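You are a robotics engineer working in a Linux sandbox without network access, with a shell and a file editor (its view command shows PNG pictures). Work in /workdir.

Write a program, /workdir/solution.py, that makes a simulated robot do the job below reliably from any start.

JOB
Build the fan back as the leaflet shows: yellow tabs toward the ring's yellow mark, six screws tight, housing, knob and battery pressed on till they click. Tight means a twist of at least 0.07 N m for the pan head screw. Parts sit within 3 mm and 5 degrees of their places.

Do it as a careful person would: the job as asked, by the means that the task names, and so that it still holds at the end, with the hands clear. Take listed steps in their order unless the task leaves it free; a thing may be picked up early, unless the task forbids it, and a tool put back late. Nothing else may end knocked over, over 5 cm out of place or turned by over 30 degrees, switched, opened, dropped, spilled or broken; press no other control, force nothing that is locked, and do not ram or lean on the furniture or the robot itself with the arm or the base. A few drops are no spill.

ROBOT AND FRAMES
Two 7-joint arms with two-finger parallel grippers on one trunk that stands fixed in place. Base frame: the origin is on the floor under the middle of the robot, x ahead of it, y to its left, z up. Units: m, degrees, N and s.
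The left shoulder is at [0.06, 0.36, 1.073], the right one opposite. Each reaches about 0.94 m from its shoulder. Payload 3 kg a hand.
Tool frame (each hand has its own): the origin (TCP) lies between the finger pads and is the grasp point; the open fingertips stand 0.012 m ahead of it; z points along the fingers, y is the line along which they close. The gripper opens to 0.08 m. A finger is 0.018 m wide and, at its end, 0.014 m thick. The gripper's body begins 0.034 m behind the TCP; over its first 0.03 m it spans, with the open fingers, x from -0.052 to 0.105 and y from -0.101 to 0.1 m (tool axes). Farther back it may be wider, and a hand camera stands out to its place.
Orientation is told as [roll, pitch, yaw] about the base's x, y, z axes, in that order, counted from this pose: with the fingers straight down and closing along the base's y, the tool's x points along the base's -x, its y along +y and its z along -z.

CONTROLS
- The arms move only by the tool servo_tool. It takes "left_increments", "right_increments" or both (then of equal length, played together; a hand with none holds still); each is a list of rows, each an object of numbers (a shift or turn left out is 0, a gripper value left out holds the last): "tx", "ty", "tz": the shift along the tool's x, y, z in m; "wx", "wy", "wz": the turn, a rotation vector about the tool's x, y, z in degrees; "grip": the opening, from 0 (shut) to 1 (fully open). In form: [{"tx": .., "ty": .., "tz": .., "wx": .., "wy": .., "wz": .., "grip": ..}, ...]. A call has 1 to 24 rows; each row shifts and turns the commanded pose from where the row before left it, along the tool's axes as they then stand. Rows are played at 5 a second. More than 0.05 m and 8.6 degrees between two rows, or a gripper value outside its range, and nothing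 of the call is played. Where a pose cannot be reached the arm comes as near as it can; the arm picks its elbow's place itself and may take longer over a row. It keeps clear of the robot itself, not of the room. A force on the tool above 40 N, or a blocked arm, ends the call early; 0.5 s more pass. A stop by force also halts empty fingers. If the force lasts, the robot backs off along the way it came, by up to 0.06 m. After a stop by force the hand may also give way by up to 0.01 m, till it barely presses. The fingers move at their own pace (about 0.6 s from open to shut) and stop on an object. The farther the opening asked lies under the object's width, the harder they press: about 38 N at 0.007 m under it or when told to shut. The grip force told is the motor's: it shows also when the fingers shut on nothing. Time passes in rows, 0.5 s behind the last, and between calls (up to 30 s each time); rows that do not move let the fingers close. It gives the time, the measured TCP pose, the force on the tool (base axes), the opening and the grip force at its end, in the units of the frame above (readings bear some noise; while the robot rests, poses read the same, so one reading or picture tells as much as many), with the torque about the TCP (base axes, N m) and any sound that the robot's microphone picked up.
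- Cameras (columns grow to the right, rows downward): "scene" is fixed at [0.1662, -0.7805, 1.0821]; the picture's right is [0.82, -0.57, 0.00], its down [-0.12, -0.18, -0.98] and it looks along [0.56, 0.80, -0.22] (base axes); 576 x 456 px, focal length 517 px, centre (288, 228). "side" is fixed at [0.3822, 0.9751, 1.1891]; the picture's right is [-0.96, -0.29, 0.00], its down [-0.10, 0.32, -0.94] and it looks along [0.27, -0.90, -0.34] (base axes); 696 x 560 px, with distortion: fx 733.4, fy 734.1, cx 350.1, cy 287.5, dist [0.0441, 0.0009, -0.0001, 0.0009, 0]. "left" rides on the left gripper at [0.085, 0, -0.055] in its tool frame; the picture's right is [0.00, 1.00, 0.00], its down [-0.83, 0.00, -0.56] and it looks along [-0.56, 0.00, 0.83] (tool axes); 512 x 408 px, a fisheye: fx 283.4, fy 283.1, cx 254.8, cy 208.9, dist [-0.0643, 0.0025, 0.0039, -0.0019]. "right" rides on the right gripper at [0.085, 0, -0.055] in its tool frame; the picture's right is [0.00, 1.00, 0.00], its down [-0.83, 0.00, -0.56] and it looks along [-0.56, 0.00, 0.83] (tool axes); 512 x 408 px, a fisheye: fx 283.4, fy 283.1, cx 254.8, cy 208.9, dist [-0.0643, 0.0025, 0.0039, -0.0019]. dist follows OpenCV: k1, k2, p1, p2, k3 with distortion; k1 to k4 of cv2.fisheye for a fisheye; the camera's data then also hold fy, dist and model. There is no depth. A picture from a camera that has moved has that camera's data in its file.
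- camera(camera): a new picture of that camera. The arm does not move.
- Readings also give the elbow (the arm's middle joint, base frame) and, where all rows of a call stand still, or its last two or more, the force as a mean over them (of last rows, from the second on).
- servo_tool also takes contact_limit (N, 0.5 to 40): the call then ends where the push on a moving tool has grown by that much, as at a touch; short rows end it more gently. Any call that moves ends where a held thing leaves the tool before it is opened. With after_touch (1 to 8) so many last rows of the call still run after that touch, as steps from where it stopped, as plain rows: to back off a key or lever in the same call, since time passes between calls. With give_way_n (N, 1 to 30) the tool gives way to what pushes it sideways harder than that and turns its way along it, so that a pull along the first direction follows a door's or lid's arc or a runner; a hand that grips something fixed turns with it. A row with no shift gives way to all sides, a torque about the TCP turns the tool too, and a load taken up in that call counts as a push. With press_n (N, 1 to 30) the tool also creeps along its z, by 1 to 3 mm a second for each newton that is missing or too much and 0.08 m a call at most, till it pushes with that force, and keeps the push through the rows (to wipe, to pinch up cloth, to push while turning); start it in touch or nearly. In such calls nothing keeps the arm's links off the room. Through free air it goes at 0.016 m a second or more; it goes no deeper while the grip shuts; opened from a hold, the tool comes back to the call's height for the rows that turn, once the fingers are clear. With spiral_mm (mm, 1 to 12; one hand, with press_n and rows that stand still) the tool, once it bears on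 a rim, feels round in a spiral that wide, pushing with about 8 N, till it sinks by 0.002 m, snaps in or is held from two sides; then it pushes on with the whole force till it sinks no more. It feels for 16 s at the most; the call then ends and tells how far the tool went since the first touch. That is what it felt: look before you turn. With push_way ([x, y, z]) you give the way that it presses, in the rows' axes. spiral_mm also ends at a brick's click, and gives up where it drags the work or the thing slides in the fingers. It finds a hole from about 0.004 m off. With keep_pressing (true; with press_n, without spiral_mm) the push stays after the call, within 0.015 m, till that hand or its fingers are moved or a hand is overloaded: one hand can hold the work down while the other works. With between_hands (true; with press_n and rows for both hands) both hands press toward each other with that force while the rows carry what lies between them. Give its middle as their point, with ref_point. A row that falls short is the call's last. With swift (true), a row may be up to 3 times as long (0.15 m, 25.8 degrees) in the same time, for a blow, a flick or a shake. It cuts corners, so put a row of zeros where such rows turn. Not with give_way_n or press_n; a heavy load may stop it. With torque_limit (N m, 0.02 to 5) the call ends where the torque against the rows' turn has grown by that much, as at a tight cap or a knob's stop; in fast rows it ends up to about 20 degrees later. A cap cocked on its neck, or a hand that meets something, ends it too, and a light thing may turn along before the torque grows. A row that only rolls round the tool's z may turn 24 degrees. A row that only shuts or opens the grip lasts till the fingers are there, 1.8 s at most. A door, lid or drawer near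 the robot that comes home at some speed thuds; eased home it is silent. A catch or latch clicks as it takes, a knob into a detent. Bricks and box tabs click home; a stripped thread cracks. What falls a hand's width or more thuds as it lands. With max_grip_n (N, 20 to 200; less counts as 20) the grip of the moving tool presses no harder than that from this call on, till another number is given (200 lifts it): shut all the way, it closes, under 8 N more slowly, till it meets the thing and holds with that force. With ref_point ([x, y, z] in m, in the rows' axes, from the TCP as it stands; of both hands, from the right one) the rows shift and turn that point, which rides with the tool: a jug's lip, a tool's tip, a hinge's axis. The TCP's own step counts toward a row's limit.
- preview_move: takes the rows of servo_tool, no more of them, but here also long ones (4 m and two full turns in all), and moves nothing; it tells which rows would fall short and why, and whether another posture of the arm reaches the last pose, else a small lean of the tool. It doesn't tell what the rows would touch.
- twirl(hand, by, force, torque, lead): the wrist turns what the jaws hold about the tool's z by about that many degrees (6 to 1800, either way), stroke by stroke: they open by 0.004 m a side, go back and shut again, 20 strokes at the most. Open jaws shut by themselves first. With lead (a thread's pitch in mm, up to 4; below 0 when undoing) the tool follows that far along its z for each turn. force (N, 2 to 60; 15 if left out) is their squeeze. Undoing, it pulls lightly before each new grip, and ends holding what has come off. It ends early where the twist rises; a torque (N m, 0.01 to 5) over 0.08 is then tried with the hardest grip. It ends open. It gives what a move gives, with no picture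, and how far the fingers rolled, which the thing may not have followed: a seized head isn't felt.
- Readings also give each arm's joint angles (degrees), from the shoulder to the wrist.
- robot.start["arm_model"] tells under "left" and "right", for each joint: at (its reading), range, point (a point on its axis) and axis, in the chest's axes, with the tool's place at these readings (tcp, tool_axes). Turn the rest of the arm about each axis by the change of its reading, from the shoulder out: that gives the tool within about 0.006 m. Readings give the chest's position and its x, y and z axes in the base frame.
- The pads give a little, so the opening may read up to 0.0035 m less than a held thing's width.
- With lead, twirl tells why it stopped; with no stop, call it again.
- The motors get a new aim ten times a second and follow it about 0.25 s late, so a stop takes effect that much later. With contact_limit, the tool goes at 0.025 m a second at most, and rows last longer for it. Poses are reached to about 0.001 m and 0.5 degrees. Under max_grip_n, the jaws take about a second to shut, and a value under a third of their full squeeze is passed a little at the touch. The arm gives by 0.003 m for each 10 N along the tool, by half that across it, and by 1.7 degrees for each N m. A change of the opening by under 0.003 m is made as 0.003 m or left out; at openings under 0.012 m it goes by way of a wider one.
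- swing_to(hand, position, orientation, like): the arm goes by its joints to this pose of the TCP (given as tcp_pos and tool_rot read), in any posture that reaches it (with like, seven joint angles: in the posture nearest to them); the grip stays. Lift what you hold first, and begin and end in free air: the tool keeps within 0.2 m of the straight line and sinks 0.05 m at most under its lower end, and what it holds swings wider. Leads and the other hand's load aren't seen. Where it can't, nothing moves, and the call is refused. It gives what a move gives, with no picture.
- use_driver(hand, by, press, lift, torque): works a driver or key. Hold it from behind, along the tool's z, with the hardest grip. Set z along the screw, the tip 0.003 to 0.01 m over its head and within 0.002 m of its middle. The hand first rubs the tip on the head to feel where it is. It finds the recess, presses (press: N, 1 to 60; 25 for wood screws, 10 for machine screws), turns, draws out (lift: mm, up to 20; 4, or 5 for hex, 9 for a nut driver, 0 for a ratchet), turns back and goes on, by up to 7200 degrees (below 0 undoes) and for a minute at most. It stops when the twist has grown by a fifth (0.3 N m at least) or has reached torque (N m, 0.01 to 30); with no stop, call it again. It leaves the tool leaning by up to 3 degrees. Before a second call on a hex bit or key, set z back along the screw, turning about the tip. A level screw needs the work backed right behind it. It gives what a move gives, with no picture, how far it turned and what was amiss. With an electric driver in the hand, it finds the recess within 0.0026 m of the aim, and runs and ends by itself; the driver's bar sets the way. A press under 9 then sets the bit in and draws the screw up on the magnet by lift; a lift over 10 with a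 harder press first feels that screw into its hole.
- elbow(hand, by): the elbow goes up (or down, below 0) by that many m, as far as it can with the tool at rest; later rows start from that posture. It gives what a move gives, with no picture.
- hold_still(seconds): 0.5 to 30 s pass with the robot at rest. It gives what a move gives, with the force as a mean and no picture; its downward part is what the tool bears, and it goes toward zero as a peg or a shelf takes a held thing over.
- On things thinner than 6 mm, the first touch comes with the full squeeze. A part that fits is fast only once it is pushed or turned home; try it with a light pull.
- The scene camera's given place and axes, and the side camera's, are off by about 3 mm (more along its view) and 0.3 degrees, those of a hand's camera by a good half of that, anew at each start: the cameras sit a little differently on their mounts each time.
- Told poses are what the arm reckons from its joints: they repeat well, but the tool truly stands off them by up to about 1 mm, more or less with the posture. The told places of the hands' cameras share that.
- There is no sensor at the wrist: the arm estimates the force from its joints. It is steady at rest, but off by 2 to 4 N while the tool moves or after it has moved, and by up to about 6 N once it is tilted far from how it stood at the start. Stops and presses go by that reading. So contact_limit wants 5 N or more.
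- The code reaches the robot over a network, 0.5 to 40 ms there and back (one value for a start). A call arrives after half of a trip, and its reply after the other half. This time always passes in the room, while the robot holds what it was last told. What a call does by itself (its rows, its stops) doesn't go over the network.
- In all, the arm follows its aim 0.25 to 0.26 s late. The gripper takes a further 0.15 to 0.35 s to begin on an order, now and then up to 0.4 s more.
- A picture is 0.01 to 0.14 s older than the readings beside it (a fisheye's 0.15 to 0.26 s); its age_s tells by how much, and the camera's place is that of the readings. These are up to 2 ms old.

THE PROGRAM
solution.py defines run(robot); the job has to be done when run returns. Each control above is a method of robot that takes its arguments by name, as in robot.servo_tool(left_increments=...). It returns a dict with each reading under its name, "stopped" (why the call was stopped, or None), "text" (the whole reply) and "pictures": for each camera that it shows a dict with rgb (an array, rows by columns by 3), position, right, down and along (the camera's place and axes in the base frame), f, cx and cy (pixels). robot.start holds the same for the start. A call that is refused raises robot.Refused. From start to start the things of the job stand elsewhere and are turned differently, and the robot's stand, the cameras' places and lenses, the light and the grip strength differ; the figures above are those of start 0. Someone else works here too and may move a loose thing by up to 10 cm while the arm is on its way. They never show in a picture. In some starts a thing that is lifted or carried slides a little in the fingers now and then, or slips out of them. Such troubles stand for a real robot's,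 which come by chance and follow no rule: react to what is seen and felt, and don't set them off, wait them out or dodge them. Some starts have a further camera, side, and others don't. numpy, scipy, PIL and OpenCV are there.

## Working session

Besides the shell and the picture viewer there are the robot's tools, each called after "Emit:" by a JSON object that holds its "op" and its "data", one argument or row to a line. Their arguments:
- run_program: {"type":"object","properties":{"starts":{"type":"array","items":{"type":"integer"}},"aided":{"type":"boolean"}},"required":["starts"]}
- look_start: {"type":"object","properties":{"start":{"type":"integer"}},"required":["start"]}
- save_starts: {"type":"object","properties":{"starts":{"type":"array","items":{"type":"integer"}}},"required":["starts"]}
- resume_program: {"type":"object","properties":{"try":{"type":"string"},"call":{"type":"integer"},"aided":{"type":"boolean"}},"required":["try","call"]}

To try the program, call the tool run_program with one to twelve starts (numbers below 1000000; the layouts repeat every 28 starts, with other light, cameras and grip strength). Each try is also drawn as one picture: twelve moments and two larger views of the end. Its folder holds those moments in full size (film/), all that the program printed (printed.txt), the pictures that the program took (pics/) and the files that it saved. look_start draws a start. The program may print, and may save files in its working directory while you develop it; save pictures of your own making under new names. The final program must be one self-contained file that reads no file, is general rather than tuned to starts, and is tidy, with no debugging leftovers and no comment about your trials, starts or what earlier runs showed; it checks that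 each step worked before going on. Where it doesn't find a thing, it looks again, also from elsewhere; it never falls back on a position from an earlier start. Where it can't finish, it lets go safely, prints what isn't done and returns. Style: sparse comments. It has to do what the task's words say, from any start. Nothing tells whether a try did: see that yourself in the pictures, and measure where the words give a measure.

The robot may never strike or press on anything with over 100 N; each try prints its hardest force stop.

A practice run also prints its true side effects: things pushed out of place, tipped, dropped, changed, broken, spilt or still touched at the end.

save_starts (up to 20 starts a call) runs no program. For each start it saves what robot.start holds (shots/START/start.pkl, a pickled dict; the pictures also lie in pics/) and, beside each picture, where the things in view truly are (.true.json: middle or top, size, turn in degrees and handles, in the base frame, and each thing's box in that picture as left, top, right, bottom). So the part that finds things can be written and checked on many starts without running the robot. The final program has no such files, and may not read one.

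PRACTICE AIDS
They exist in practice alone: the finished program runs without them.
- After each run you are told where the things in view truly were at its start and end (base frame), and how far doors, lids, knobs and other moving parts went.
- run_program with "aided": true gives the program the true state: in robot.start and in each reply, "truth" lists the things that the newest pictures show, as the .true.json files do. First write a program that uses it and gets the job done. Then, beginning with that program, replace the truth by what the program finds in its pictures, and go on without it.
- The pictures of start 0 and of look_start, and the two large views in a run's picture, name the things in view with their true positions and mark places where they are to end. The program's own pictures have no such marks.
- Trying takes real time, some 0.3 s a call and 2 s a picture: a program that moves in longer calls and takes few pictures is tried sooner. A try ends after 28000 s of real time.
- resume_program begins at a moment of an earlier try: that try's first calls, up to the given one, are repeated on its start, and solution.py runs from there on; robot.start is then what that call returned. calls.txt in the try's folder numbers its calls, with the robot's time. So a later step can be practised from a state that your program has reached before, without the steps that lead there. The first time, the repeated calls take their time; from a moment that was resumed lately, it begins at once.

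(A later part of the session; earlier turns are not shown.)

```bash
cd /workdir && cat prog/b_view.py prog/b_wsight.py prog/c_arm.py
```

```text
LENS = pose((0.085, 0, -0.055), turn((0, -34.22, 0)) @ turn((0, 0, 90)))


class View:
    """A picture from a hand's fisheye camera."""

    def __init__(self, picture, opening, lens_shift):
        self.rgb = np.ascontiguousarray(picture['rgb']).astype(np.float32)
        self.axes = Rotation.from_matrix(np.array([picture[k] for k in ('right', 'down', 'along')]).T).as_matrix()
        self.tool, self.opening = pose(picture['position'], self.axes) @ inverse(LENS), opening
        self.eye = apply(self.tool, LENS[:3, 3] + lens_shift)
        self.focal = np.array([picture['f'], picture['fy']])
        self.centre = np.array([picture['cx'], picture['cy']]) - 0.5
        self.bend = np.array([*picture['dist'][3::-1], 1.0])
        self.log = np.log(cv2.GaussianBlur(self.rgb, (0, 0), 0.7) + 14)

    def pixel(self, points):
        seen = (points - self.eye) @ self.axes
        radius = np.hypot(seen[..., 0], seen[..., 1]) + 1e-12
        angle = np.minimum(np.arctan2(radius, seen[..., 2]), 1.5)
        return seen[..., :2] * (angle * np.polyval(self.bend, angle ** 2) / radius)[..., None] * self.focal + self.centre

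    def ray(self, pixels):
        offset = (pixels - self.centre) / self.focal
        angle = radius = length(offset) + 1e-12
        for _ in range(8):
            angle = radius / np.polyval(self.bend, np.minimum(angle, 1.5) ** 2)
        return np.concatenate([offset * (np.sin(angle) / radius)[..., None], np.cos(angle)[..., None]], -1) @ self.axes.T

    def point(self, pixels, height):
        ray = self.ray(pixels)
        return self.eye + ray * ((height - self.eye[2]) / ray[..., 2])[..., None]

    def frames(self, pixels, border=3):
        inside = np.all((pixels >= border) & (pixels < np.array(self.rgb.shape[1::-1]) - border), -1)
        return inside & (length((pixels - self.centre) / self.focal) < 0.95)

    @cached_property
    def open_pixels(self):
        """1 where the picture shows the room, 0 where it shows the hand itself or nothing."""
        pixels = np.dstack(np.meshgrid(*map(np.arange, self.rgb.shape[1::-1])))
        mask = self.frames(pixels).astype(np.uint8)
        mask[(self.ray(pixels) @ self.tool[:3, :3]) @ (0.36, 0, 0.93) < 0] = 0
        for solid in finger_solids(self.opening):
            cv2.fillConvexPoly(mask, cv2.convexHull(self.pixel(apply(self.tool, solid.points)).astype(np.int32)), 0)
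        return cv2.erode(mask, np.ones((7, 7), np.uint8)).astype(np.float32)

    @cached_property
    def colours(self):
        red, blue = self.log[..., 0] - self.log[..., 1], self.log[..., 2] - self.log[..., 1]
        light = self.log.mean(2) - np.median(self.log[-8:, 200:312])
        tests = {'blue': (blue > 0.19) & (red < -0.15), 'mat': red < -0.36, 'orange': red > 0.33,
                 'yellow': blue < -0.66, 'wood': (blue < -0.2) & (red > 0), 'pale': light > -0.12, 'grey': red < 9}
        label = np.argmax(list(tests.values()), 0)
        return {name: (label == i) * self.open_pixels for i, name in enumerate(tests)}

    def sample(self, image, points):
        return cv2.remap(image, self.pixel(points).astype(np.float32), None, cv2.INTER_LINEAR)


def edge_points(view, ends, inside, spacing):
    """Points along edges, with their normals in the picture, which point towards `inside`."""
    span = np.cumsum(np.append(0, np.minimum(length(np.diff(view.pixel(ends), axis=1))[:, 0], 500) + 1e-9))
    at = np.arange(spacing / 2, span[-1], spacing)
    index = np.searchsorted(span, at) - 1
    along = ends[index, 1] - ends[index, 0]
    points = ends[index, 0] + along * ((at - span[index]) / np.diff(span)[index])[:, None]
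    pixels = view.pixel(points)
    normals = (view.pixel(points + along * 0.01) - pixels)[:, ::-1] * (1, -1)
    inward = np.sum(normals * (view.pixel(points + (inside - points) * 0.01) - pixels), 1)
    return points, normals * (np.sign(inward) / length(normals))[:, None]


def visible_outline(view, solids, frame, others, spacing=3.0):
    """Points, normals and tones of the part of an outline that the view should show."""
    eye = apply(inverse(frame), view.eye)
    pieces = []
    for number, solid in enumerate(solids):
        if solid.tone is not None:
            points, normals = edge_points(view, apply(frame, solid.outline(eye)), apply(frame, solid.points.mean(0)), spacing)
            pieces.append(np.hstack([points, normals, np.tile([*solid.tone, number], (len(points), 1))]))
    found = np.vstack(pieces)
    found = found[view.frames(view.pixel(found[:, :3]), 4)]
    column, row = view.pixel(found[:, :3]).astype(int).T
    found = found[view.open_pixels[row, column] > 0]
    for group, place in [(solids, frame)] + [(other.solids, other.pose) for other in others]:
        points, eye = apply(inverse(place), found[:, :3]), apply(inverse(place), view.eye)
        hidden = np.zeros(len(found), bool)
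        for number, solid in enumerate(group):
            if solid.opaque:
                hidden |= solid.hides(points, eye, 0.0002) & (found[:, 8] != number) if place is frame \
                    else solid.hides(points, eye, -0.001)
        found = found[~hidden]
    return found[:, :3], found[:, 3:5], found[:, 5:8]


def edge_strength(view, points, normals, tones, reach, step):
    """From 0 to 1, how much of an edge there is at each step along each normal."""
    offsets = np.arange(-reach, reach + 1) * step
    line = view.pixel(points)[:, None] + normals[:, None] * offsets[:, None]
    colour = sum(cv2.remap(view.rgb, (line + side * normals[:, None, ::-1] * (1, -1)).astype(np.float32), None,
                           cv2.INTER_LINEAR, borderMode=cv2.BORDER_REPLICATE) for side in (-1, 0, 1)) / 3
    level = ndimage.gaussian_filter1d(colour, 2.5 / step, 1) + 14
    rise = ndimage.gaussian_filter1d(colour, 0.7 / step, 1, order=1) / step / level
    grey = rise.mean(2)
    either = np.sqrt(grey ** 2 + 3 * np.sum((rise - grey[..., None]) ** 2, 2))
    signed = np.maximum(np.einsum('ijk,ik->ij', rise, tones), 0)
    strength = np.where(tones.any(1)[:, None], signed, either) * level.mean(2)
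    return strength / (ndimage.maximum_filter1d(strength, int(5 / step) | 1, 1) + 0.04 * level.mean(2))


def align(outline, frame, views, motions, pivot=(0, 0, 0)):
    """Moves a frame by up to each of the motions (shift, turn) until its outline lies on edges."""
    motions = np.array(motions, float)
    count = {1: 41, 2: 25, 3: 15}.get(len(motions), 9)
    trials = np.array(list(product(np.linspace(-1, 1, count), repeat=len(motions))), np.float32)
    for _ in range(4):
        centre, score, total = apply(frame, pivot), np.zeros(len(trials)), 0
        for view in views:
            points, normals, tones = outline(view, frame)
            if len(points) < 6:
                continue
            points, normals, tones = (a[::len(a) // 400 + 1] for a in (points, normals, tones))
            moves = motions[:, None, :3] + np.cross(np.radians(motions[:, None, 3:]), points - centre)
            rates = np.sum((view.pixel(points + moves * 0.01) - view.pixel(points)) * normals, 2) * 100
            widest = np.abs(rates).sum(0).max()
            step = np.clip(widest / 30, 0.12, 1.0)
            reach = int((widest + 6) / step)
            strength = edge_strength(view, points, normals, tones, reach, step)
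            blur = np.median(length(rates.T)) / count / step
            strength = ndimage.gaussian_filter1d(strength, max(0.6 * blur, 0.01), 1)
            score += strength[np.arange(len(points)), np.rint(trials @ rates / step).astype(int) + reach].sum(1)
            total += len(points)
        if not total:
            return frame, 0.0
        move = trials[np.argmax(score / total - 0.002 * length(trials) ** 2)] @ motions
        frame = shifted(swivelled(frame, centre, move[3:]), move[:3])
        motions = motions / 3.3
    return frame, score.max() / total


def sliding(shift, yaw=0):
    return [(shift, 0, 0, 0, 0, 0), (0, shift, 0, 0, 0, 0)] + [(0, 0, 0, 0, 0, yaw)] * bool(yaw)


def fit(solids, frame, views, motions, others=(), pivot=(0, 0, 0), radius=np.inf):
    """Aligns the part of a thing's outline that lies within the radius of its pivot."""
    def outline(view, trial):
        found = visible_outline(view, solids, trial, others, 3.0 if np.isinf(radius) else 1.0)
        return [column[length(found[0] - apply(trial, pivot)) < radius] for column in found]
    return align(outline, frame, views, motions, pivot)


PAD_EDGES = np.array([[(9.9, 40.5, 8.8), (9.9, 48.5, 8.8)], [(9.9, 49.2, 7.9), (9.9, 49.2, -5.1)],
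                      [(9.9, 47.3, -6.9), (9.9, 40.0, -14.6)], [(9.9, 38.5, -15.3), (9.9, 33.5, -15.3)]]) / 1000


def lens_shift(view):
    """How far a camera sits from its told place, from where it shows the pads of the open fingers."""
    def pads(_, tool):
        found = [edge_points(view, apply(tool, PAD_EDGES * (1, side, 1)), apply(tool, (0.009, 0.041 * side, -0.003)), 1.5)
                 for side in (1, -1)]
        points, normals = map(np.vstack, zip(*found))
        return points, normals, np.tile(DARK, (len(points), 1))
    axes = view.tool[:3, :3]
    motions = [(*axes @ shift, 0, 0, 0) for shift in [(0, .007, 0), (.004, 0, .0055), (-.008, 0, .006)]]
    return (view.tool - align(pads, view.tool, [view], motions)[0])[:3, 3] @ axes


def plane_points(centre, half, cell, height):
    x, y = (centre[i] + np.arange(-int(half[i] / cell), int(half[i] / cell) + 1) * cell for i in (0, 1))
    return np.stack(np.meshgrid(x, y, [height]), -1)[:, :, 0].astype(np.float32)


def shadow(view, corners, points):
    """The polygon that a solid covers in a horizontal grid, in sixteenths of a cell."""
    drop = np.maximum(view.eye[2] - corners[:, 2], 0.01)
    cast = view.eye + (corners - view.eye) * ((view.eye[2] - points[0, 0, 2]) / drop)[:, None]
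    cell = points[0, 1, 0] - points[0, 0, 0]
    return cv2.convexHull(np.rint((cast - points[0, 0])[:, :2] / cell * 16).astype(np.int32))


def unhidden(view, points, others):
    """1 at the points of a horizontal grid that none of the others hides."""
    clear = np.ones(points.shape[:2], np.uint8)
    for thing in others:
        frame = thing.pose
        for solid in thing.solids:
            corners = apply(frame, solid.points)
            if corners[:, 2].max() > points[0, 0, 2] - 0.002:
                corners[:, 2] = np.maximum(corners[:, 2], points[0, 0, 2] - 0.003)
                cv2.fillConvexPoly(clear, shadow(view, corners, points), 0, shift=4)
    return clear


def votes(views, points, colour, others):
    """For each point, how many views show that colour, the mat, and anything at all."""
    return sum(view.sample(np.dstack([view.colours[colour], view.colours['mat'], view.open_pixels]), points)
               * unhidden(view, points, others)[..., None] for view in views)


def off_mat(views, points, others):
    """Where the views show neither the mat nor one of the others, specks aside."""
    _, mat, seen = np.moveaxis(votes(views, points, 'mat', others), 2, 0)
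    return ndimage.binary_opening(mat < 0.4 * seen, np.ones((5, 5)))


def backdrop(points, foreign, behind):
    """Wedges that cover what stands at the back of the mat, such as the leaflet."""
    wedges = []
    for line, taken in zip(points[::3], foreign[::3] & (points[::3, :, 0] > behind)):
        if taken.any():
            x, y, _ = line[taken.argmax()]
            wedges.append(Solid([(x + back, y + side, BENCH + up) for side in (-0.02, 0.02)
                                 for back, up in ((-0.005, 0), (0.17, 0.27), (0.2, 0.27), (0.2, 0))]))
    return wedges


# The colours of each kind's cross-sections, by their height in mm.
CUES = {
    'block': [(12, 'blue')], 'full stand': [(62, 'wood'), (135, 'orange'), (160, 'yellow'), (212, 'orange')],
    'ring': [(20, 'grey'), (27.4, 'yellow')],
    'guard': [(66, 'yellow'), (66, 'grey')], 'housing': [(14, 'grey')], 'battery': [(16, 'grey'), (38, 'grey')],
    'handle': [(1.5, 'grey'), (39, 'grey')], 'knob': [(10, 'orange')],
}


def likely_poses(kind, views, centre, half, floor, others, count=4):
    """The best matches of a kind's cross-sections with the colours seen."""
    cell, yaws = 0.003, np.arange(0, 360, 10 if kind != 'knob' else 360)
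    radius = radius_of(SHAPES[kind]) + 0.012
    scores = 0
    for height, colour in CUES[kind]:
        points = plane_points(centre, half, cell, floor + height / 1000)
        seen = votes(views, points, colour, others)
        seen = seen[..., 0] / (seen @ np.float32([0.7, 1.7, 0.3]) + 0.1)
        patch = plane_points((0, 0), (radius, radius), cell, height / 1000)
        inside = np.any([solid.distance(patch) < 0 for solid in SHAPES[kind]
                         if solid.tone and (solid.tone == YELLOW) == (colour == 'yellow')], 0)
        border = ndimage.binary_dilation(inside, iterations=3) & ~inside
        pattern = (inside / inside.sum() - border / border.sum()).astype(np.float32)
        middle = (len(pattern) // 2,) * 2
        scores += np.array([cv2.filter2D(seen, -1, cv2.warpAffine(
            pattern, cv2.getRotationMatrix2D(middle, -float(yaw), 1), pattern.shape)) for yaw in yaws])
    scores /= len(CUES[kind])
    for _ in range(count):
        k, row, column = np.unravel_index(scores.argmax(), scores.shape)
        yield flat([*points[row, column, :2], floor], yaws[k]), scores[k, row, column]
        scores[np.abs(wrap(yaws - yaws[k])) < 45, max(row - 6, 0):row + 7, max(column - 6, 0):column + 7] = -1


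def best_views(views, point, count=4):
    seeing = [view for view in views if view.sample(view.open_pixels, point[None, None])[0, 0] > 0.5]
    return sorted(seeing, key=lambda view: length(view.eye - point))[:count]


def find(kind, views, centre, half, floor, others):
    """The pose of a thing of that kind in the region, or None."""
    solids, results = SHAPES[kind], []
    for frame, match in likely_poses(kind, views, centre, half, floor, others):
        if match > 0.2:
            for shift in (max(0.01, radius_of(solids) / 10), 0.006):
                frame, score = fit(solids, frame, best_views(views, frame[:3, 3]), sliding(shift, 7), others)
            results.append((score + 0.3 * match, score, match, frame))
    if results:
        _, score, match, frame = max(results, key=lambda result: result[0])
        note('find', kind, [np.round(r[1:3], 2).tolist() for r in results])
        if score > 0.42:
            return frame
    return None


def label_is_reversed(view, battery):
    """The battery's large lettering belongs on its +y half."""
    top = view.sample(view.log.mean(2), apply(battery, plane_points((0, 0), (0.021, 0.015), 0.0003, 0.044)))
    ink = np.abs(top - np.median(top, 0)).mean(1)
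    return ink[len(ink) // 2:].sum() < ink[:len(ink) // 2].sum()


# A screw's frame has its origin at the tip. `foot` is the point under its head on what bears it.

def lying_screw(foot, heading=0.0):
    return flat(foot + UP * 0.0041, heading) @ pose(axes=turn((0, -79.1, 0))) @ pose((0, 0, -0.012))


def standing_screw(foot):
    return pose(foot - UP * 0.008)


def inverted_screw(foot):
    return pose(foot + UP * 0.018, turn((180, 0, 0)))


def metal_map(view, points, support, others):
    """How grey each point looks against what it lies on (the mat if support is None), and where that shows."""
    cell = points[0, 1, 0] - points[0, 0, 0]
    clear = unhidden(view, points, others)
    if support is not None:
        corners = apply(support.pose, support.solids[0].points)
        top = shadow(view, corners[corners[:, 2] > BENCH + 0.005], points)
        clear &= cv2.fillConvexPoly(np.zeros_like(clear), top, 1, shift=4)
    clear = cv2.erode(clear, np.ones((int(0.0024 / cell) + 2 | 1,) * 2, np.uint8)) > 0
    clear &= view.sample(view.open_pixels, points) > 0.99
    colour = 'mat' if support is None else 'blue' if support.kind == 'block' else 'wood'
    ground = clear & (view.sample(view.colours[colour], points) > 0.9)
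    if ground.sum() < 50:
        return np.zeros(clear.shape, np.float32), ground
    rgb = view.sample(view.rgb, points) + 3
    tint = rgb / rgb.sum(2, keepdims=True)
    usual = np.median(tint[ground], 0)
    return np.clip((tint - usual) @ (1 / 3 - usual) / np.sum((1 / 3 - usual) ** 2), 0, 0.85) * clear, clear


def top_of(support):
    return BENCH + (0 if support is None else support.solids[0].points[:, 2].max())


def screw_spots(views, centre, half, support, others):
    """Places where the views show a speck of metal, the clearest first."""
    points = plane_points(centre, half, 0.001, top_of(support) + 0.003)
    metal, weight = 0, 1e-6
    for view in views:
        grey, clear = metal_map(view, points, support, others)
        worth = clear * (view.eye[2] - BENCH) ** 2 / length(points - view.eye) ** 5 / 20
        metal, weight = metal + cv2.GaussianBlur(grey, (0, 0), 1.5) * worth, weight + worth
    metal = metal / (weight + 0.05)
    labels, _ = ndimage.label(metal > 0.33)
    spots = []
    for number, area in enumerate(ndimage.find_objects(labels), 1):
        amount = metal[area] * (labels[area] == number)
        if amount.sum() > 12 and max(amount.shape) < 42:
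            spots.append((amount.sum(), np.tensordot(amount, points[area], 2) / amount.sum()))
    note('spots', [int(s[0]) for s in spots])
    return [spot for _, spot in sorted(spots, key=lambda item: -item[0])]


def fit_screw(view, spot, support, others):
    """The pose of a screw near the spot, and how well it matches."""
    floor = top_of(support)
    points = plane_points(spot, (0.03, 0.03), 0.0003, floor + 0.003)
    metal, clear = metal_map(view, points, support, others)
    clear &= ~ndimage.maximum_filter(ndimage.minimum_filter(metal > 0.35, 40), 70)
    nearby = cv2.GaussianBlur(metal * clear, (0, 0), 9) * np.exp(-(length(points - spot) / 0.025) ** 2)
    if nearby.max() < 0.12:
        return None, 0.0
    middle = np.append(points.reshape(-1, 3)[nearby.argmax(), :2], floor)
    clear &= length(points - middle) < 0.018

    def placed(x, build):
        return build(middle + (x[0] / 1000, x[1] / 1000, 0), *np.multiply(x[2:], 10))

    def mismatch(x, build=lying_screw):
        drawn = np.zeros(metal.shape, np.uint8)
        for solid in SHAPES['screw']:
            corners = np.maximum(apply(placed(x, build), solid.points), (-np.inf, -np.inf, floor))
            cv2.fillConvexPoly(drawn, shadow(view, corners, points), 255, cv2.LINE_AA, 4)
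        drawn = cv2.GaussianBlur(drawn.astype(np.float32), (0, 0), 1.5)
        if not drawn[clear].any():
            return 0.0
        return -np.corrcoef(drawn[clear], metal[clear])[0, 1] * (drawn[clear].sum() / drawn.sum()) ** 0.3

    x, y, heading = min(([np.cos(h * np.pi / 18), np.sin(h * np.pi / 18), h] for h in np.arange(0, 36, 1.5)), key=mismatch)
    starts = [([x, y, heading], lying_screw, 0), ([x * 4, y * 4, heading + 18], lying_screw, 0), ([0, 0], inverted_screw, 0)]
    if support is not None and support.kind == 'block':
        offsets = (apply(support.pose, np.array(BLOCK_HOLES) / 1000) - middle)[:, :2] * 1000
        starts += [(offset, standing_screw, 0.04) for offset in offsets if length(offset) < 14]
    results = []
    for start, build, bonus in starts:
        result = minimize(mismatch, start, (build,), 'Nelder-Mead', options={
            'initial_simplex': np.vstack([start, start + np.eye(len(start))]), 'xatol': 0.03, 'fatol': 1e-3})
        if build is not standing_screw or length(result.x - start) < 6:
            results.append((placed(start if build is standing_screw else result.x, build), bonus - result.fun))
    note('screw fit', [round(r[1], 2) for r in results])
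    return max(results, key=lambda result: result[1])


class Chain:
    """The kinematics of one arm, for many poses at once."""

    def __init__(self, model, chest):
        self.at, self.limits = np.array(model['at']), np.array(model['range']) + (1.0, -1.0)
        self.limits[3, 0] = 34
        self.axes = np.array(model['axis']) @ chest[:3, :3].T
        self.axes /= length(self.axes)[:, None]
        self.points = apply(chest, model['point'])
        self.tool = chest @ pose(model['tcp'], Rotation.from_matrix(np.array(model['tool_axes']).T).as_matrix())
        self.shoulder = self.points[1]
        self.base_sense, self.roll_sense = np.sign(self.axes[0, 2]), -np.sign(self.axes[6] @ self.tool[:3, 2])

    def bearing(self, tools):
        offset = tools[..., :3, 3] - self.shoulder
        return np.degrees(np.arctan2(offset[..., 1], offset[..., 0]))

    def forward(self, joints):
        frame = np.tile(np.eye(4), (len(joints), 1, 1))
        axes, points = [], []
        for axis, point, angle in zip(self.axes, self.points, (joints - self.at).T):
            axes.append(frame[:, :3, :3] @ axis)
            points.append(apply(frame, point))
            step = np.tile(np.eye(4), (len(joints), 1, 1))
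            step[:, :3, :3] = turn(np.outer(angle, axis))
            step[:, :3, 3] = point - step[:, :3, :3] @ point
            frame = frame @ step
        return frame @ self.tool, np.stack(axes, 1), np.stack(points, 1)

    def solve(self, tools, spare=3, near=None):
        """Joint angles, near the given ones or else with the elbow on top, and whether they reach the poses."""
        low, high = self.limits[:, 0] + spare, self.limits[:, 1] - spare
        bearing, middle = self.bearing(tools), self.limits[6].mean()
        joints = np.tile([0.0, 20.0, 0.0, 100.0, 0.0, 60.0, 0.0], (len(tools), 1))
        joints[:, 0] = bearing * self.base_sense
        joints[:, 6] = middle + wrap((tool_angles(tools)[:, 2] - bearing) * self.roll_sense - middle)
        if near is not None:
            joints[:] = near
        free = np.tile([1.0, 1, near is not None, 1, 1, 1, 1], (len(tools), 1))
        for count in range(28):
            reached, axes, points = self.forward(joints)
            twist = Rotation.from_matrix(tools[:, :3, :3] @ np.swapaxes(reached[:, :3, :3], 1, 2)).as_rotvec()
            error = np.hstack([tools[:, :3, 3] - reached[:, :3, 3], twist * 0.3])
            if length(error).max() < 1e-4:
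                break
            rates = np.concatenate([np.cross(axes, reached[:, None, :3, 3] - points), axes * 0.3], 2) * free[..., None]
            gram = np.swapaxes(rates, 1, 2) @ rates + np.eye(6) * (2e-5 + 0.05 * length(error) ** 2)[:, None, None]
            step = np.degrees((rates @ np.linalg.solve(gram, error[..., None]))[..., 0])
            wanted = joints + step / np.maximum(1, np.abs(step).max(1) / 25)[:, None]
            joints = np.clip(wanted, low, high)
            if count >= 10:
                free = ((joints > low) & (joints < high)).astype(float)
        return joints, (length(error) < 5e-4) & (np.abs(joints[:, 2]) < 40)

    def strain(self, joints):
        room = np.minimum(joints - self.limits[:, 0], self.limits[:, 1] - joints)
        return np.sum(np.maximum(1 - room / 16, 0) ** 2, 1) * 2.5 + (joints[:, 2] / 30) ** 2

    def underside(self, joints):
        """Points under the wrist and the forearm."""
        _, axes, points = self.forward(joints)
        wrist, elbow, across = points[:, 5], points[:, 3], axes[:, 5]
        centres = np.stack([wrist + (elbow - wrist) * along + across * side
                            for along in (0, .15, .3, .5, .7) for side in (-.075, 0, .075)], 1)
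        ball = np.array([v / length(v) for v in np.array(list(product((-1, 0, 1), (-1, 0, 1), (-1, 0)))) if v.any()])
        return (centres[:, :, None] + ball * 0.056).reshape(len(joints), -1, 3)


class Hand:
    """One arm with its gripper. `aim` is the pose that it was last told to take."""

    def __init__(self, link, side):
        self.link, self.side = link, side
        start = link.reply
        self.chain = Chain(start['arm_model'][side], pose(start['chest position'], np.array(start['chest axes']).T))
        self.aim = self.pose
        self.lens_shift, self.grasp = np.zeros(3), None

    def reading(self, name):
        return np.array(self.link.reply[f'{self.side}_{name}'], float)

    @property
    def pose(self):
        roll, pitch, yaw = self.reading('tool_rot')
        return pose(self.reading('tcp_pos'), tool_axes(yaw, pitch, roll))

    @property
    def width(self):
        return float(self.reading('width'))

    @staticmethod
    def rows(start, end, pace=0.045):
        spin = Rotation.from_matrix(start[:3, :3].T @ end[:3, :3]).as_rotvec(degrees=True)
        count = int(max(1, np.ceil(apart(start, end) / pace), np.ceil(length(spin) / 8.4)))
        shifts = [(end - start)[:3, 3] / count @ start[:3, :3] @ turn(spin * i / count) for i in range(count)]
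        return [dict(zip(('tx', 'ty', 'tz', 'wx', 'wy', 'wz'), map(float, [*shift, *spin / count]))) for shift in shifts]

    def play(self, rows, **options):
        for first in range(0, len(rows), 24):
            reply = self.link.call('servo_tool', **{f'{self.side}_increments': rows[first:first + 24]}, **options)
            why = reply['stopped'] or ''
            if 'out of reach' in reply['text']:
                self.aim = self.pose
                raise Setback(f'the {self.side} arm fell short')
            if 'left the tool' in why or 'passed its limit' in why or 'blocked' in why or why and not options:
                self.aim = self.pose
                raise Setback(why)
            if why:
                break
        return reply

    def follow(self, end, pace=0.03):
        if not np.allclose(self.aim, end):
            rows, self.aim = self.rows(self.aim, end, pace), end
            self.play(rows)

    def swing(self, tool, joints):
        reply = self.link.call('swing_to', hand=self.side, position=tool[:3, 3].tolist(),
                               orientation=tool_angles(tool).tolist(), like=joints.tolist())
        note('swung', tool, joints)
        self.aim = tool
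        if reply['stopped'] or apart(self.pose, tool) > 0.01:
            self.aim = self.pose
            raise Setback(reply['stopped'] or f'the {self.side} arm fell short')

    def lift(self, by, pace=0.015):
        self.follow(shifted(self.aim, UP * by), pace)

    def settle(self, points, tolerance=0.0006):
        """Corrects the hand until those points of the tool stand where they were told to."""
        for _ in range(3):
            if length(apply(self.aim, points) - apply(self.pose, points)).max() < tolerance:
                break
            self.play([{key: 0.8 * value for key, value in row.items()} for row in self.rows(self.pose, self.aim)])

    def catch_up(self):
        self.aim = at_height(self.aim, self.pose[2, 3])

    def lower(self, height, pace=0.003, force=6):
        """Goes down until the TCP is at that height; tells whether it touched something first."""
        end = at_height(self.aim, height)
        rows, self.aim = self.rows(self.aim, end, pace), end
        touched = self.play(rows, contact_limit=force)['stopped'] is not None
        if touched:
            self.catch_up()
        return touched

    def press(self, force, rows=5, **options):
        reply = self.play([{'tz': 0.0}] * rows, press_n=force, push_way=(-self.aim[2, :3]).tolist(), **options)
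        if reply['stopped']:
            self.aim = self.pose
        self.catch_up()
        return reply

    def grip(self, opening):
        self.play([{'grip': float(np.clip(opening / 0.08, 0, 1))}])

    def open_wide(self):
        if self.width < 0.078:
            self.grip(0.08)

    def picture(self):
        self.play([{'tz': 0.0}])
        picture = self.link.call('camera', camera=self.side)['pictures'][self.side]
        return View(picture, self.width, self.lens_shift)


class Link:
    """The robot, and its newest readings."""

    def __init__(self, robot):
        self.robot, self.reply = robot, dict(robot.start)

    def call(self, name, **arguments):
        try:
            reply = getattr(self.robot, name)(**arguments)
        except self.robot.Refused as refusal:
            raise Setback(f'{name} was refused: {refusal}') from refusal
        self.reply.update(reply)
        return reply
```

```bash
cd /workdir && cat prog/d_plan.py prog/e_work.py
```

```text
# `before` and `after` are the tool's pose in the thing's frame before and after the fingers shut.
Grasp = namedtuple('Grasp', 'before after widths opening cost')
Plan = namedtuple('Plan', 'cost hand grasp goal')


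def pinch(point, yaw, pitch, roll=0):
    """The tool's pose with the lowest edge of the fingers at the point, which is in mm."""
    lean = np.radians(abs(pitch))
    return pose((point + UP * (12.5 * np.cos(lean) + 9 * np.sin(lean))) / 1000,
                turn(UP * yaw) @ turn((roll, 0, 0)) @ tool_axes(0, pitch))


def grasps(point, yaws, pitches, width, opening, cost=0.0, lean=25, rolls=(0,)):
    widths = width / 1000 - 0.0035, width / 1000 + 0.002
    return [Grasp(tool, tool, widths, opening / 1000, cost + (pitch ** 2 + roll ** 2) / lean ** 2)
            for yaw, pitch, roll in product(yaws, pitches, rolls) for tool in [pinch(point, yaw, pitch, roll)]]


def across_lying(x, yaw, pitch, aside=0):
    return inverse(lying_screw(0)) @ pinch(apply(flat((x, 0, 0), yaw), (aside, 0, 0)), yaw, pitch)


GRASPS = {
    'guard': grasps((0, 0, 60), (0, 180), (-20, -10, 0, 10, 20), 36, 60, lean=15)
    + grasps((0, 0, 60), (90, 270), (-20, -10, 0, 10, 20), 44, 66, lean=15),
    'handle': [grasp for y in (0, -20, 20) for grasp in grasps(
        (-11, y, 31), (90, 270), (-32, -22, -12, 0, 12, 22, 32, 42), 12, 32, abs(y) / 20)],
    'housing': grasps((-8, 0, 7), (0, 180), (-30, -20, -10, 0, 10, 20, 30), 55, 74, lean=12)
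    + grasps((21, 0, 25), (90, 270), (-24, -12, 0, 12, 24), 64.3, 72, 0.8, 12),
    'knob': grasps((0, 0, 3), (0,), (-30, -20, -10, 0, 10, 20, 30, 40), 23, 40, lean=12),
    'battery': grasps((0, 0, 20), (0, 180), (-30, -20, -10, 0, 10, 20, 30, 40), 50.5, 70, lean=12)
    + grasps((0, 0, 20), (90, 270), (-30, -20, -10, 0, 10, 20, 30, 40), 64.5, 80, 0.5, 12),
    'driver': grasps((0, 0, 181), (0, 180), (-30,), 42, 76, -1.4),
    'standing screw': [grasp for x in (-4, 0, 4) for grasp in grasps(
        (x, 0, 11), (0,), (-10, 0, 10) if x else (-30, -20, 0, 20, 30), 8.3, 20, abs(x) / 20, 20)],
    'lying screw': [Grasp(*[across_lying(-5.7, 180, 45)] * 2, (0.0065, 0.0095), 0.02, 0)],
    'inverted screw': [],
}
for name in ('knob', 'standing screw'):
    GRASPS[name] = [grasp._replace(before=flat((0, 0, 0), yaw) @ grasp.before)
                    for grasp in GRASPS[name] for yaw in range(0, 360, 15)]

# These only serve to lay a screw down elsewhere: a lying one turns between the pads, an inverted one is tipped over.
ROUGH_GRASPS = {
    'handle': [grasp for y in (0, -22, 22) for grasp in grasps(
        (-11, y, 31), (90, 270), (-32, -22, -12, 0, 12, 22, 32, 42), 12, 36, abs(y) / 20, rolls=(0, -14, 14, -28, 28))],
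    'lying screw': [Grasp(across_lying(5 * askew ** 2 - 2, yaw, pitch, aside), across_lying(-2, round(yaw / 180) * 180, pitch),
                          (0.003, 0.02), 0.018 + 0.012 * askew, 1.5 * askew + (pitch / 50) ** 2 + abs(aside) / 5)
                    for yaw in range(0, 360, 15) for askew in [round(abs(np.sin(np.radians(yaw))), 2)]
                    for pitch in (-24, -12, 0, 15, 30, 42) for aside in ((0, -6, 6) if abs(pitch) < 20 else (0,))],
    'inverted screw': [Grasp(inverse(inverted_screw(0)) @ pinch((0, 0, 0), yaw, pitch),
                             across_lying(-4, 180 * (then < pitch), then), (0.003, 0.02), 0.022, 0)
                       for yaw in range(0, 360, 15) for pitch, then in ((-20, 30), (0, 42), (28, -20), (42, -10))],
}


def rakes(thing, floor, heading):
    """Poses in which the shut fingers stand behind a thing, ready to push it that way."""
    way = flat(apply(thing.pose, shape_points(thing.kind)).mean(0) * (1, 1, 0) + UP * floor, heading)
    body, tools = apply(inverse(way) @ thing.pose, shape_points(thing.kind)), []
    for yaw, pitch, roll in product((0, 90, 180, 270), (0, -22, 22, 40), (0, -16, 16)):
        axes = tool_axes(yaw, pitch, roll)
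        tips = finger_points(0) @ axes.T
        rise = tips[:, 2] - tips[:, 2].min()
        lead = tips[rise < body[:, 2].max(), 0].max() - body[:, 0].min() + 0.004
        tools.append(way @ pose((-lead, -tips[rise < 0.003, 1].mean(), -tips[:, 2].min()), axes))
    return np.array(tools)


def attitude(kind, frame):
    if kind != 'screw':
        return kind
    return 'standing screw' if frame[2, 2] > 0.8 else 'inverted screw' if frame[2, 2] < -0.8 else 'lying screw'


def any_yaw(frame, step=15):
    return np.array([swivelled(frame, frame[:3, 3], UP * yaw) for yaw in range(0, 360, step)])


@lru_cache
def finger_points(opening):
    return surface_points(finger_solids(opening), 0.006)


@lru_cache
def shape_points(kind):
    return surface_points(SHAPES[kind], 0.012)


HAND_POINTS = np.vstack([surface_points(HAND_SOLIDS[:4], 0.012), surface_points(HAND_SOLIDS[4:], 0.024)])


class Relief:
    """How high the things on the bench stand, each widened by several margins."""
    CELL, CORNER, SIZE = 0.0015, np.array([0.0, -0.85]), np.array([900, 1150])
    MARGINS = (0.0015, 0.0045, 0.009, 0.018)

    def __init__(self, things):
        heights = np.full(self.SIZE, BENCH, np.float32)
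        for thing in things:
            frame = thing.pose
            for solid in thing.solids:
                corners = apply(frame, solid.points)
                cells = self.cells(corners)
                low, high = cells.min(0), cells.max(0) + 1
                x, y = (self.CORNER[i] + np.arange(low[i], high[i]) * self.CELL for i in (0, 1))
                top = np.full(high - low, corners[:, 2].max())
                for a, b, c, d in solid.planes @ inverse(frame):
                    if c > 0.1:
                        top = np.minimum(top, -(a * x[:, None] + b * y + d) / c)
                inside = cv2.fillConvexPoly(np.zeros(top.shape, np.uint8), cv2.convexHull((cells - low)[:, ::-1]), 1)
                patch = heights[low[0]:high[0], low[1]:high[1]]
                patch[:] = np.maximum(patch, top * inside)
        self.layers = [cv2.dilate(heights, cv2.getStructuringElement(
            cv2.MORPH_ELLIPSE, (2 * round(margin / self.CELL) + 1,) * 2)) for margin in self.MARGINS]

    def cells(self, points):
        return np.clip((points[..., :2] - self.CORNER) / self.CELL + 0.5, 0, self.SIZE - 1).astype(np.int32)

    def gaps(self, points):
        """For each margin and each set of points, how high the set stays above everything."""
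        x, y = np.moveaxis(self.cells(points), -1, 0)
        return np.array([(points[..., 2] - layer[x, y]).min(-1) for layer in self.layers])

    def rate(self, hand, tools, opening):
        """What it costs to bring the hand down to each of the poses; infinite where it can't be done."""
        chain, costs = hand.chain, np.full(len(tools), np.inf)
        live = np.flatnonzero((length(tools[:, :2, 3] - chain.shoulder[:2]) < 0.94) & (tools[:, 2, 2] < -0.68))
        fingers = self.gaps(apply(tools[live], finger_points(opening))) < -0.0005
        costs[live], live = (0, 1.0, 0.4, 0.1) @ fingers + np.where(fingers[0], np.inf, 0), live[~fingers[0]]
        body = self.gaps(apply(tools[live], HAND_POINTS)) < np.array([[0.002], [0.003], [0.0045], [0.006]])
        costs[live] += (0, 1.5, 0.6, 0.25) @ body + np.where(body[0], np.inf, 0)
        live = live[~body[0]]
        if len(live):
            joints, reached = chain.solve(tools[live])
            reached &= chain.solve(shifted(tools[live], UP * 0.06))[1]
            reached &= self.gaps(chain.underside(joints))[3] > 0.01
            costs[live] += np.where(reached, chain.strain(joints), np.inf)
        return costs

    def rate_grasps(self, hand, frames, choices, placing=False):
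        """Costs of taking a thing from each frame (rows), or of leaving it there, by each grasp (columns)."""
        keys = [((grasp.after if placing else grasp.before).tobytes(), release_of(grasp) if placing else grasp.opening)
                for grasp in choices]
        columns = {}
        for opening in {key[1] for key in keys}:
            group = list({key for key in keys if key[1] == opening})
            tools = np.array([frames @ np.frombuffer(key[0]).reshape(4, 4) for key in group])
            columns.update(zip(group, self.rate(hand, tools.reshape(-1, 4, 4), opening).reshape(len(group), -1)))
        return np.array([columns[key] for key in keys]).reshape(-1, len(frames)).T

    def passable(self, chain, first, last, points):
        """Whether the arm, with those points of the tool, can swing from one posture to the other."""
        joints = np.linspace(first, last, int(np.abs(last - first).max() / 3) + 3)
        tools = chain.forward(joints)[0]
        places = tools[:, :3, 3]
        return (length(places - np.linspace(places[0], places[-1], len(places))).max() < 0.17
                and places[:, 2].min() > places[[0, -1], 2].min() - 0.04
                and self.gaps(apply(tools, points))[3].min() > 0.012 and self.gaps(chain.underside(joints))[3].min() > 0.01)

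    def route(self, hand, goal, points):
        """Poses, each with its posture, that lead from above where the hand is to above the goal."""
        chain, ends = hand.chain, []
        postures = hand.reading('joint angles'), chain.solve(goal[None])[0][0]
        for tool, near in zip((hand.aim, goal), postures):
            tools = np.array([shifted(tool, UP * lift) for lift in (0, 0.02, 0.045, 0.08, 0.12, 0.17, 0.23, 0.3)])
            joints, reached = chain.solve(tools, 0, near)
            ends.append(list(zip(tools, joints))[:1 + np.argmin([*reached[1:], False])])
        raised = np.array([(q[0], 0, 0, 100, 0, 80, q[6]) for q in (postures[0], np.mean(postures, 0), postures[1])])
        raised = list(zip(chain.forward(raised)[0], raised))
        for via in ([], raised[1:2], raised):
            for first, last in sorted(product(*ends), key=lambda pair: pair[0][0][2, 3] + pair[1][0][2, 3]):
                if all(self.passable(chain, a, b, points) for (_, a), (_, b) in pairwise([first, *via, last])):
                    return [first, *via, last]
        raise Setback(f'there is no way for the {hand.side} arm')


def release_of(grasp):
    return min(grasp.opening, grasp.widths[1] + 0.009)


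PARTS = ('guard', 'housing', 'battery', 'handle', 'knob')
PARKING = {'left': pose((0.32, 0.58, 1.15), tool_axes(0)), 'right': pose((0.32, -0.58, 1.15), tool_axes(0))}

# Rounds of pictures: the hand, its camera's x and y from the middle of the search, the tool's yaw and pitch.
RING_SEARCH = [
    [('left', -0.08, 0.2, 0, 10), ('right', -0.08, -0.2, 0, 10), ('right', 0.05, -0.1, 90, 25)],
    [('right', -0.15, -0.4, 0, 15), ('right', 0.2, -0.3, 120, 25), ('left', -0.15, 0.4, 0, 15), ('left', 0.2, 0.2, -120, 25)],
]
PART_SEARCH = [
    [('left', -0.05, 0.3, 0, 20), ('left', 0.1, 0.4, -110, 20), ('right', -0.2, -0.4, 0, 15), ('right', -0.2, -0.1, 0, 15),
     ('right', 0, -0.45, 80, 15), ('right', 0, -0.15, 90, 25), ('right', 0.15, -0.05, 180, 30),
     ('right', 0.15, -0.25, 170, 30)],
    [('right', 0.2, -0.5, 130, 25), ('right', 0.02, -0.32, 180, 30), ('right', -0.15, -0.25, 90, 30),
     ('right', -0.1, -0.52, 45, 25), ('right', -0.05, 0, 0, 30), ('left', -0.2, 0.15, 0, 25), ('left', 0.15, 0.2, -170, 30)],
]


class Workplace:
    """What is where, and how the hands get about."""

    def __init__(self, robot):
        self.link = Link(robot)
        self.hands = {side: Hand(self.link, side) for side in PARKING}
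        self.hand = self.hands['right']
        self.things, self.screws = {}, []
        self.floor = self.foreign = None

    def __getitem__(self, name):
        return self.things[name]

    def all_but(self, *these):
        return [thing for thing in (*self.things.values(), *self.screws) if not any(map(thing.rides_on, these))]

    def load(self):
        return next((thing for thing in self.all_but() if thing.carrier is self.hand), None)

    def loose_screws(self):
        return [screw for screw in self.screws if screw.carrier is None]

    def loose_parts(self):
        return [self[name] for name in PARTS if self[name].carrier is None]

    # Moving

    def use(self, hand):
        for other in self.hands.values():
            if other is not hand:
                self.park(other)
        self.hand = hand

    def park(self, hand):
        if apart(hand.aim, PARKING[hand.side]) > 0.02:
            self.hand = hand
            self.travel(PARKING[hand.side])

    def travel(self, goal):
        hand, others = self.hand, self.all_but(self.hand)
        points = [apply(inverse(hand.pose) @ thing.pose, shape_points(thing.kind))
                  for thing in self.all_but() if thing not in others]
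        route = Relief(others).route(hand, goal, np.vstack([HAND_POINTS, finger_points(round(hand.width, 2)), *points]))
        note('route', route, goal)
        hand.follow(route[0][0])
        for tool, joints in route[1:]:
            hand.swing(tool, joints)
        hand.follow(goal, 0.018)

    def descend(self, tool, points=((0, 0, 0.012),)):
        """Brings the hand over the pose and then carefully down to it."""
        hand = self.hand
        if length((tool - hand.aim)[:2, 3]) < 0.006 and angle_between(tool, hand.aim) < 4:
            hand.follow(at_height(tool, hand.aim[2, 3]))
        else:
            self.travel(shifted(tool, UP * 0.035))
        if hand.lower(tool[2, 3] + 0.012, 0.005, 12):
            raise Setback('the hand met something on its way down')
        hand.settle(points, 0.0008)
        if hand.lower(tool[2, 3], 0.003, 9):
            raise Setback('the hand met something on its way down')
        hand.settle(points)

    # Looking

    def overlook(self, centre, side, x, y, yaw, pitch):
        self.use(self.hands[side])
        tool = pose((centre[0] + x, centre[1] + y, BENCH + 0.37), tool_axes(yaw, pitch)) @ pose(-LENS[:3, 3])
        outward = (tool[:3, 3] - self.hand.chain.shoulder) * (1, 1, 0)
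        tools = np.array([shifted(tool, outward * (0.55 / length(outward) - 1) * t) for t in np.linspace(0, 1, 20)])
        self.travel(tools[self.hand.chain.solve(tools, spare=8)[1].argmax()])
        self.hand.open_wide()
        return self.hand.picture()

    def look(self, point, near, height=0.14):
        """A picture of the point from that height, with the hand turned as in `near` if that gives a clear view."""
        hand, load = self.hand, self.load()
        axes = [near[:3, :3]]
        if load is None or load.kind == 'screw':
            axes += [tool_axes(yaw, pitch) for yaw in range(0, 360, 30) for pitch in (-30, -15, 0, 25)]
        tools = np.array([pose(near[:3, 3], turned) for turned in axes])
        eyes = apply(tools, LENS[:3, 3])
        tools[:, 2, 3] += np.maximum(point[2] + height - eyes[:, 2], 0.035)
        relief = Relief(self.all_but(hand))
        sight = point + (apply(tools, LENS[:3, 3]) - point)[:, None] * np.linspace(0.06, 0.9, 30)[:, None]
        costs = np.minimum(relief.rate(hand, tools, 0.08), 30) / 2 + angle_between(tools, near) / 45
        self.travel(tools[np.argmin(costs + 8 * (relief.gaps(sight)[1] < 0))])
        if load is None:
            hand.open_wide()
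        return hand.picture()

    def observe(self, thing, near):
        """Looks at a thing and corrects its pose; tells whether it is still about where it was."""
        corners = apply(thing.pose, shape_points(thing.kind))
        view = self.look(np.append(corners.mean(0)[:2], corners[:, 2].max()), near, 0.13 + radius_of(thing.solids) * 0.6)
        return self.update(thing, view)

    def update(self, thing, view, hole=None):
        """Corrects a thing's pose from the view, if need be for one of its holes; tells whether it was seen."""
        others = [other for other in self.all_but() if other is not thing]
        if thing.carrier is self.hand:
            x, y = thing.pose[:3, :2].T
            motions = [(*x * .005, 0, 0, 0), (*y * .003, 0, 0, 0), (0, 0, 0, *y * 4), (0, 0, 0, *x)]
            frame, score = fit(thing.solids, thing.pose, [view], motions, pivot=inverse(thing.local)[:3, 3])
            seen = score > 0.42
            note('update', thing, view, frame, score, others)
            if apart(frame, thing.pose) < 0.005:
                return seen
        elif thing.kind == 'screw':
            support = self.support_of(thing)
            if support is self['block']:
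                self.update(support, view)
            frame, score = fit_screw(view, apply(thing.pose, (0, 0, 0.012)), support,
                                     [other for other in others if other is not support])
            seen = score > 0.7
            if seen:
                thing.carrier = self['block'] if attitude('screw', frame) == 'standing screw' else None
        elif hole is not None:
            riders = [other for other in others if other.kind == 'handle' and other.carrier is thing]
            solids = thing.solids + [solid.moved(rider.local) for rider in riders for solid in rider.solids]
            frame, score = fit(solids, thing.pose, [view], sliding(0.007), set(others) - set(riders), hole, 0.03)
            seen = score > 0.4
        else:
            frame, score = fit(thing.solids, thing.pose, [view], sliding(0.005, 3 * (thing.kind != 'knob')), others)
            seen = score > 0.42
            if seen and thing.kind == 'battery' and thing.carrier is None and label_is_reversed(view, frame):
                frame = frame @ flat((0, 0, 0), 180)
        note('update', thing, view, frame, score, others)
        if seen:
            thing.put(frame, thing.carrier)
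        return seen

    def support_of(self, screw):
        return min((None, self['jig'], self['block'], self['stand']),
                   key=lambda support: abs(top_of(support) + 0.004 - apply(screw.pose, (0, 0, 0.013))[2]))

    def locate(self, name, views, centre, half, floor=BENCH):
        if name not in self.things:
            frame = find(name, views, centre, half, floor, self.all_but())
            if frame is not None:
                self.things[name] = Thing(name, frame)
        return name in self.things

    def find_ring(self):
        views = []
        for side, hand in self.hands.items():
            self.hand = hand
            hand.lift(max(BENCH + 0.33 - hand.aim[2, 3], 0))
            hand.open_wide()
            hand.lens_shift = hand.lens_shift + lens_shift(hand.picture())
            views.append(hand.picture())
        for stops in RING_SEARCH:
            views += [self.overlook((0.62, 0.05), *stop) for stop in stops]
            if self.locate('ring', views, (0.62, 0.05), (0.45, 0.5), BENCH + 0.012):
                self.things['jig'] = Thing('jig', at_height(self['ring'].pose, BENCH))
                return
        raise Setback('the ring is not to be seen')

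    def survey(self):
        """Finds anew everything that lies loose, and the first time also what stands fixed."""
        self.things = {name: thing for name, thing in self.things.items() if name not in PARTS or thing.carrier}
        self.screws = [screw for screw in self.screws if screw.carrier]
        middle, views = self['jig'].place[:2], []
        left, right, whole = (middle + (0, 0.3), (0.35, 0.4)), (middle - (0, 0.3), (0.35, 0.35)), (middle, (0.35, 0.7))
        for number, stops in enumerate(PART_SEARCH):
            views += [self.overlook(middle, *stop) for stop in stops]
            if 'stand' not in self.things and self.locate('full stand', views, *(whole if number else right)):
                frame = self.things.pop('full stand').pose
                self.things.update(stand=Thing('stand', frame), driver=Thing('driver', frame @ DRIVER_SEAT))
            missing = [name for name in ('block', *PARTS) if not self.locate(
                name, views, *(whole if number else left if name == 'guard' else right))]
            missing += ['stand'] * ('stand' not in self.things)
            if not missing:
                self.map_floor(views)
                missing = self.find_screws(views, *whole)
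            if not missing:
                return
        raise Setback(f'not to be seen: {", ".join(missing)}')

    def map_floor(self, views):
        if self.floor is None:
            self.floor = plane_points(self['jig'].place, (0.45, 0.7), 0.005, BENCH)
            self.foreign = off_mat(views, self.floor, self.all_but())
            wedges = backdrop(self.floor, self.foreign, self['jig'].place[0] + 0.16)
            self.things['backdrop'] = Thing('backdrop', np.eye(4), wedges)

    def find_screws(self, views, centre, half):
        found = []
        for support in (None, self['block'], self['jig'], self['stand']):
            others = [thing for thing in self.all_but() if thing is not support]
            region = (centre, half) if support is None else (support.place, (radius_of(support.solids),) * 2)
            if len(self.screws) + sum(score > 0.85 for _, score in found) < 6:
                found += [max((fit_screw(view, spot, support, others) for view in best_views(views, spot)),
                              key=lambda result: result[1], default=(None, 0))
                          for spot in screw_spots(views, *region, support, others)[:9]]
        found.sort(key=lambda result: -result[1])
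        note('screws', found)
        for frame, score in found[:6 - len(self.screws)]:
            if score > 0.8:
                self.screws.append(Thing('screw', frame))
                self.screws[-1].put(frame, self['block'] if attitude('screw', frame) == 'standing screw' else None)
        return ['a screw'] * (len(self.screws) < 6)

    # Choosing grasps

    def plan(self, starts, goals, choices, relief):
        """For each start the cheapest way to take the thing from there to one of the goals."""
        best = [Plan(np.inf, None, None, None)] * len(starts)
        for hand in self.hands.values() if choices else ():
            leaving = relief.rate_grasps(hand, goals, choices, placing=True)
            usable = np.flatnonzero(np.isfinite(leaving.min(0)))
            if len(usable):
                costs = relief.rate_grasps(hand, starts, [choices[k] for k in usable])
                costs += [leaving[:, k].min() + choices[k].cost + 0.6 * (hand is not self.hand) for k in usable]
                for number, k in enumerate(costs.argmin(1)):
                    if costs[number, k] < best[number].cost:
                        best[number] = Plan(costs[number, k], hand, choices[usable[k]], goals[leaving[:, usable[k]].argmin()])
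        return best

    def free_places(self, thing, relief):
        """For each of some free spots on the mat, the nearest and roomiest first, the poses the thing can rest in."""
        x, y = np.moveaxis(relief.cells(self.floor), -1, 0)
        room = ndimage.distance_transform_edt(relief.layers[0][x, y] < BENCH + 0.001) * 0.005
        room[ndimage.distance_transform_edt(~self.foreign) * 0.005 < max(radius_of(thing.solids), 0.035)] = 0
        costs = length(self.floor - (thing.place + self['block'].place) / 2) - 2.5 * np.minimum(room, 0.09)
        costs[room < radius_of(thing.solids) * 0.8 + 0.02] = np.inf
        for _ in range(30):
            if np.isfinite(costs.min()):
                spot = self.floor.reshape(-1, 3)[costs.argmin()]
                costs[length(self.floor - spot) < 0.04] = np.inf
                places = any_yaw(lying_screw(spot) if thing.kind == 'screw' else pose(spot), 30)
                places = places[relief.gaps(apply(places, shape_points(thing.kind)))[2] > -0.001]
                if len(places):
                    yield places

    def direct(self, thing, goals):
        choices = GRASPS[attitude(thing.kind, thing.pose)]
        return self.plan(thing.pose[None], goals, choices, Relief(self.all_but(thing)))[0]

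    def taking(self, kind, frames, relief):
        """The grasps by which a thing can be shifted, and what each costs in each of the frames."""
        choices = (GRASPS | ROUGH_GRASPS)[attitude(kind, frames[0])]
        costs = np.min([relief.rate_grasps(hand, frames, choices) for hand in self.hands.values()], 0)
        return choices, costs + [grasp.cost for grasp in choices]

    def difficulty(self, thing, others):
        return self.taking(thing.kind, thing.pose[None], Relief(others))[1].min()

    def detour(self, thing, goals=None, later=()):
        """A plan to lay the thing where it can be taken again, for one of the goals and with the later things there."""
        now, then = Relief(self.all_but(thing)), Relief([*self.all_but(thing), *later])
        choices, (costs,) = self.taking(thing.kind, thing.pose[None], now)
        choices = [choices[k] for k in np.argsort(costs)[:8] if costs[k] < np.inf]
        best = Plan(np.inf, None, None, None)
        for number, places in enumerate(self.free_places(thing, then) if choices else ()):
            if goals is None:
                onward = self.taking(thing.kind, places, then)[1].min(1)
            else:
                onward = [leg.cost for leg in self.plan(places, goals, GRASPS[attitude(thing.kind, places[0])], then)]
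            if thing.kind == 'screw':
                onward += ndimage.uniform_filter1d(np.minimum(onward, 7), 3, mode='wrap')
            for k in np.argsort(onward)[:3]:
                if onward[k] < best.cost:
                    leg = self.plan(thing.pose[None], places[k:k + 1], choices, now)[0]
                    if leg.cost + onward[k] + number / 20 < best.cost:
                        best = leg._replace(cost=leg.cost + onward[k] + number / 20)
            if best.cost < costs.min() + 1.5 + number / 4:
                break
        return best

    def raking(self, thing):
        """A plan to push the thing out of a corner in which no grasp gets at it."""
        present, cleared = Relief(self.all_but()), Relief(self.all_but(thing))
        floor = top_of(self.support_of(thing) if thing.kind == 'screw' else None)
        best = Plan(np.inf, None, None, None)
        for heading, hand in product(range(0, 360, 15), self.hands.values()):
            tools, step = rakes(thing, floor, heading), turn(UP * heading)[:, 0] * 0.015
            costs = present.rate(hand, tools, 0) + 6 * (1 + tools[:, 2, 2]) + 5 * np.abs(tools[:, 2, 0] * tools[:, 2, 1])
            for count in range(1, 6):
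                goal = shifted(thing.pose, step * count)
                live = np.flatnonzero(costs < best.cost)
                if not len(live) or cleared.gaps(apply(goal, shape_points(thing.kind)))[0] < -0.001:
                    break
                costs[live] += cleared.rate(hand, shifted(tools[live], step * (count + 0.3)), 0) / 5
                if count > 1 and costs.min() < best.cost:
                    frames = np.array([swivelled(goal, goal[:3, 3], UP * yaw) for yaw in (-25, 0, 25)])
                    cost = costs.min() / 2 + np.minimum(self.taking(thing.kind, frames, cleared)[1].min(1), 15).mean() \
                        + 10 * apart(goal, self['block'].pose)
                    if cost < best.cost:
                        tool = inverse(thing.pose) @ tools[costs.argmin()]
                        best = Plan(cost, hand, Grasp(tool, None, None, 0, 0), goal)
        return best
```

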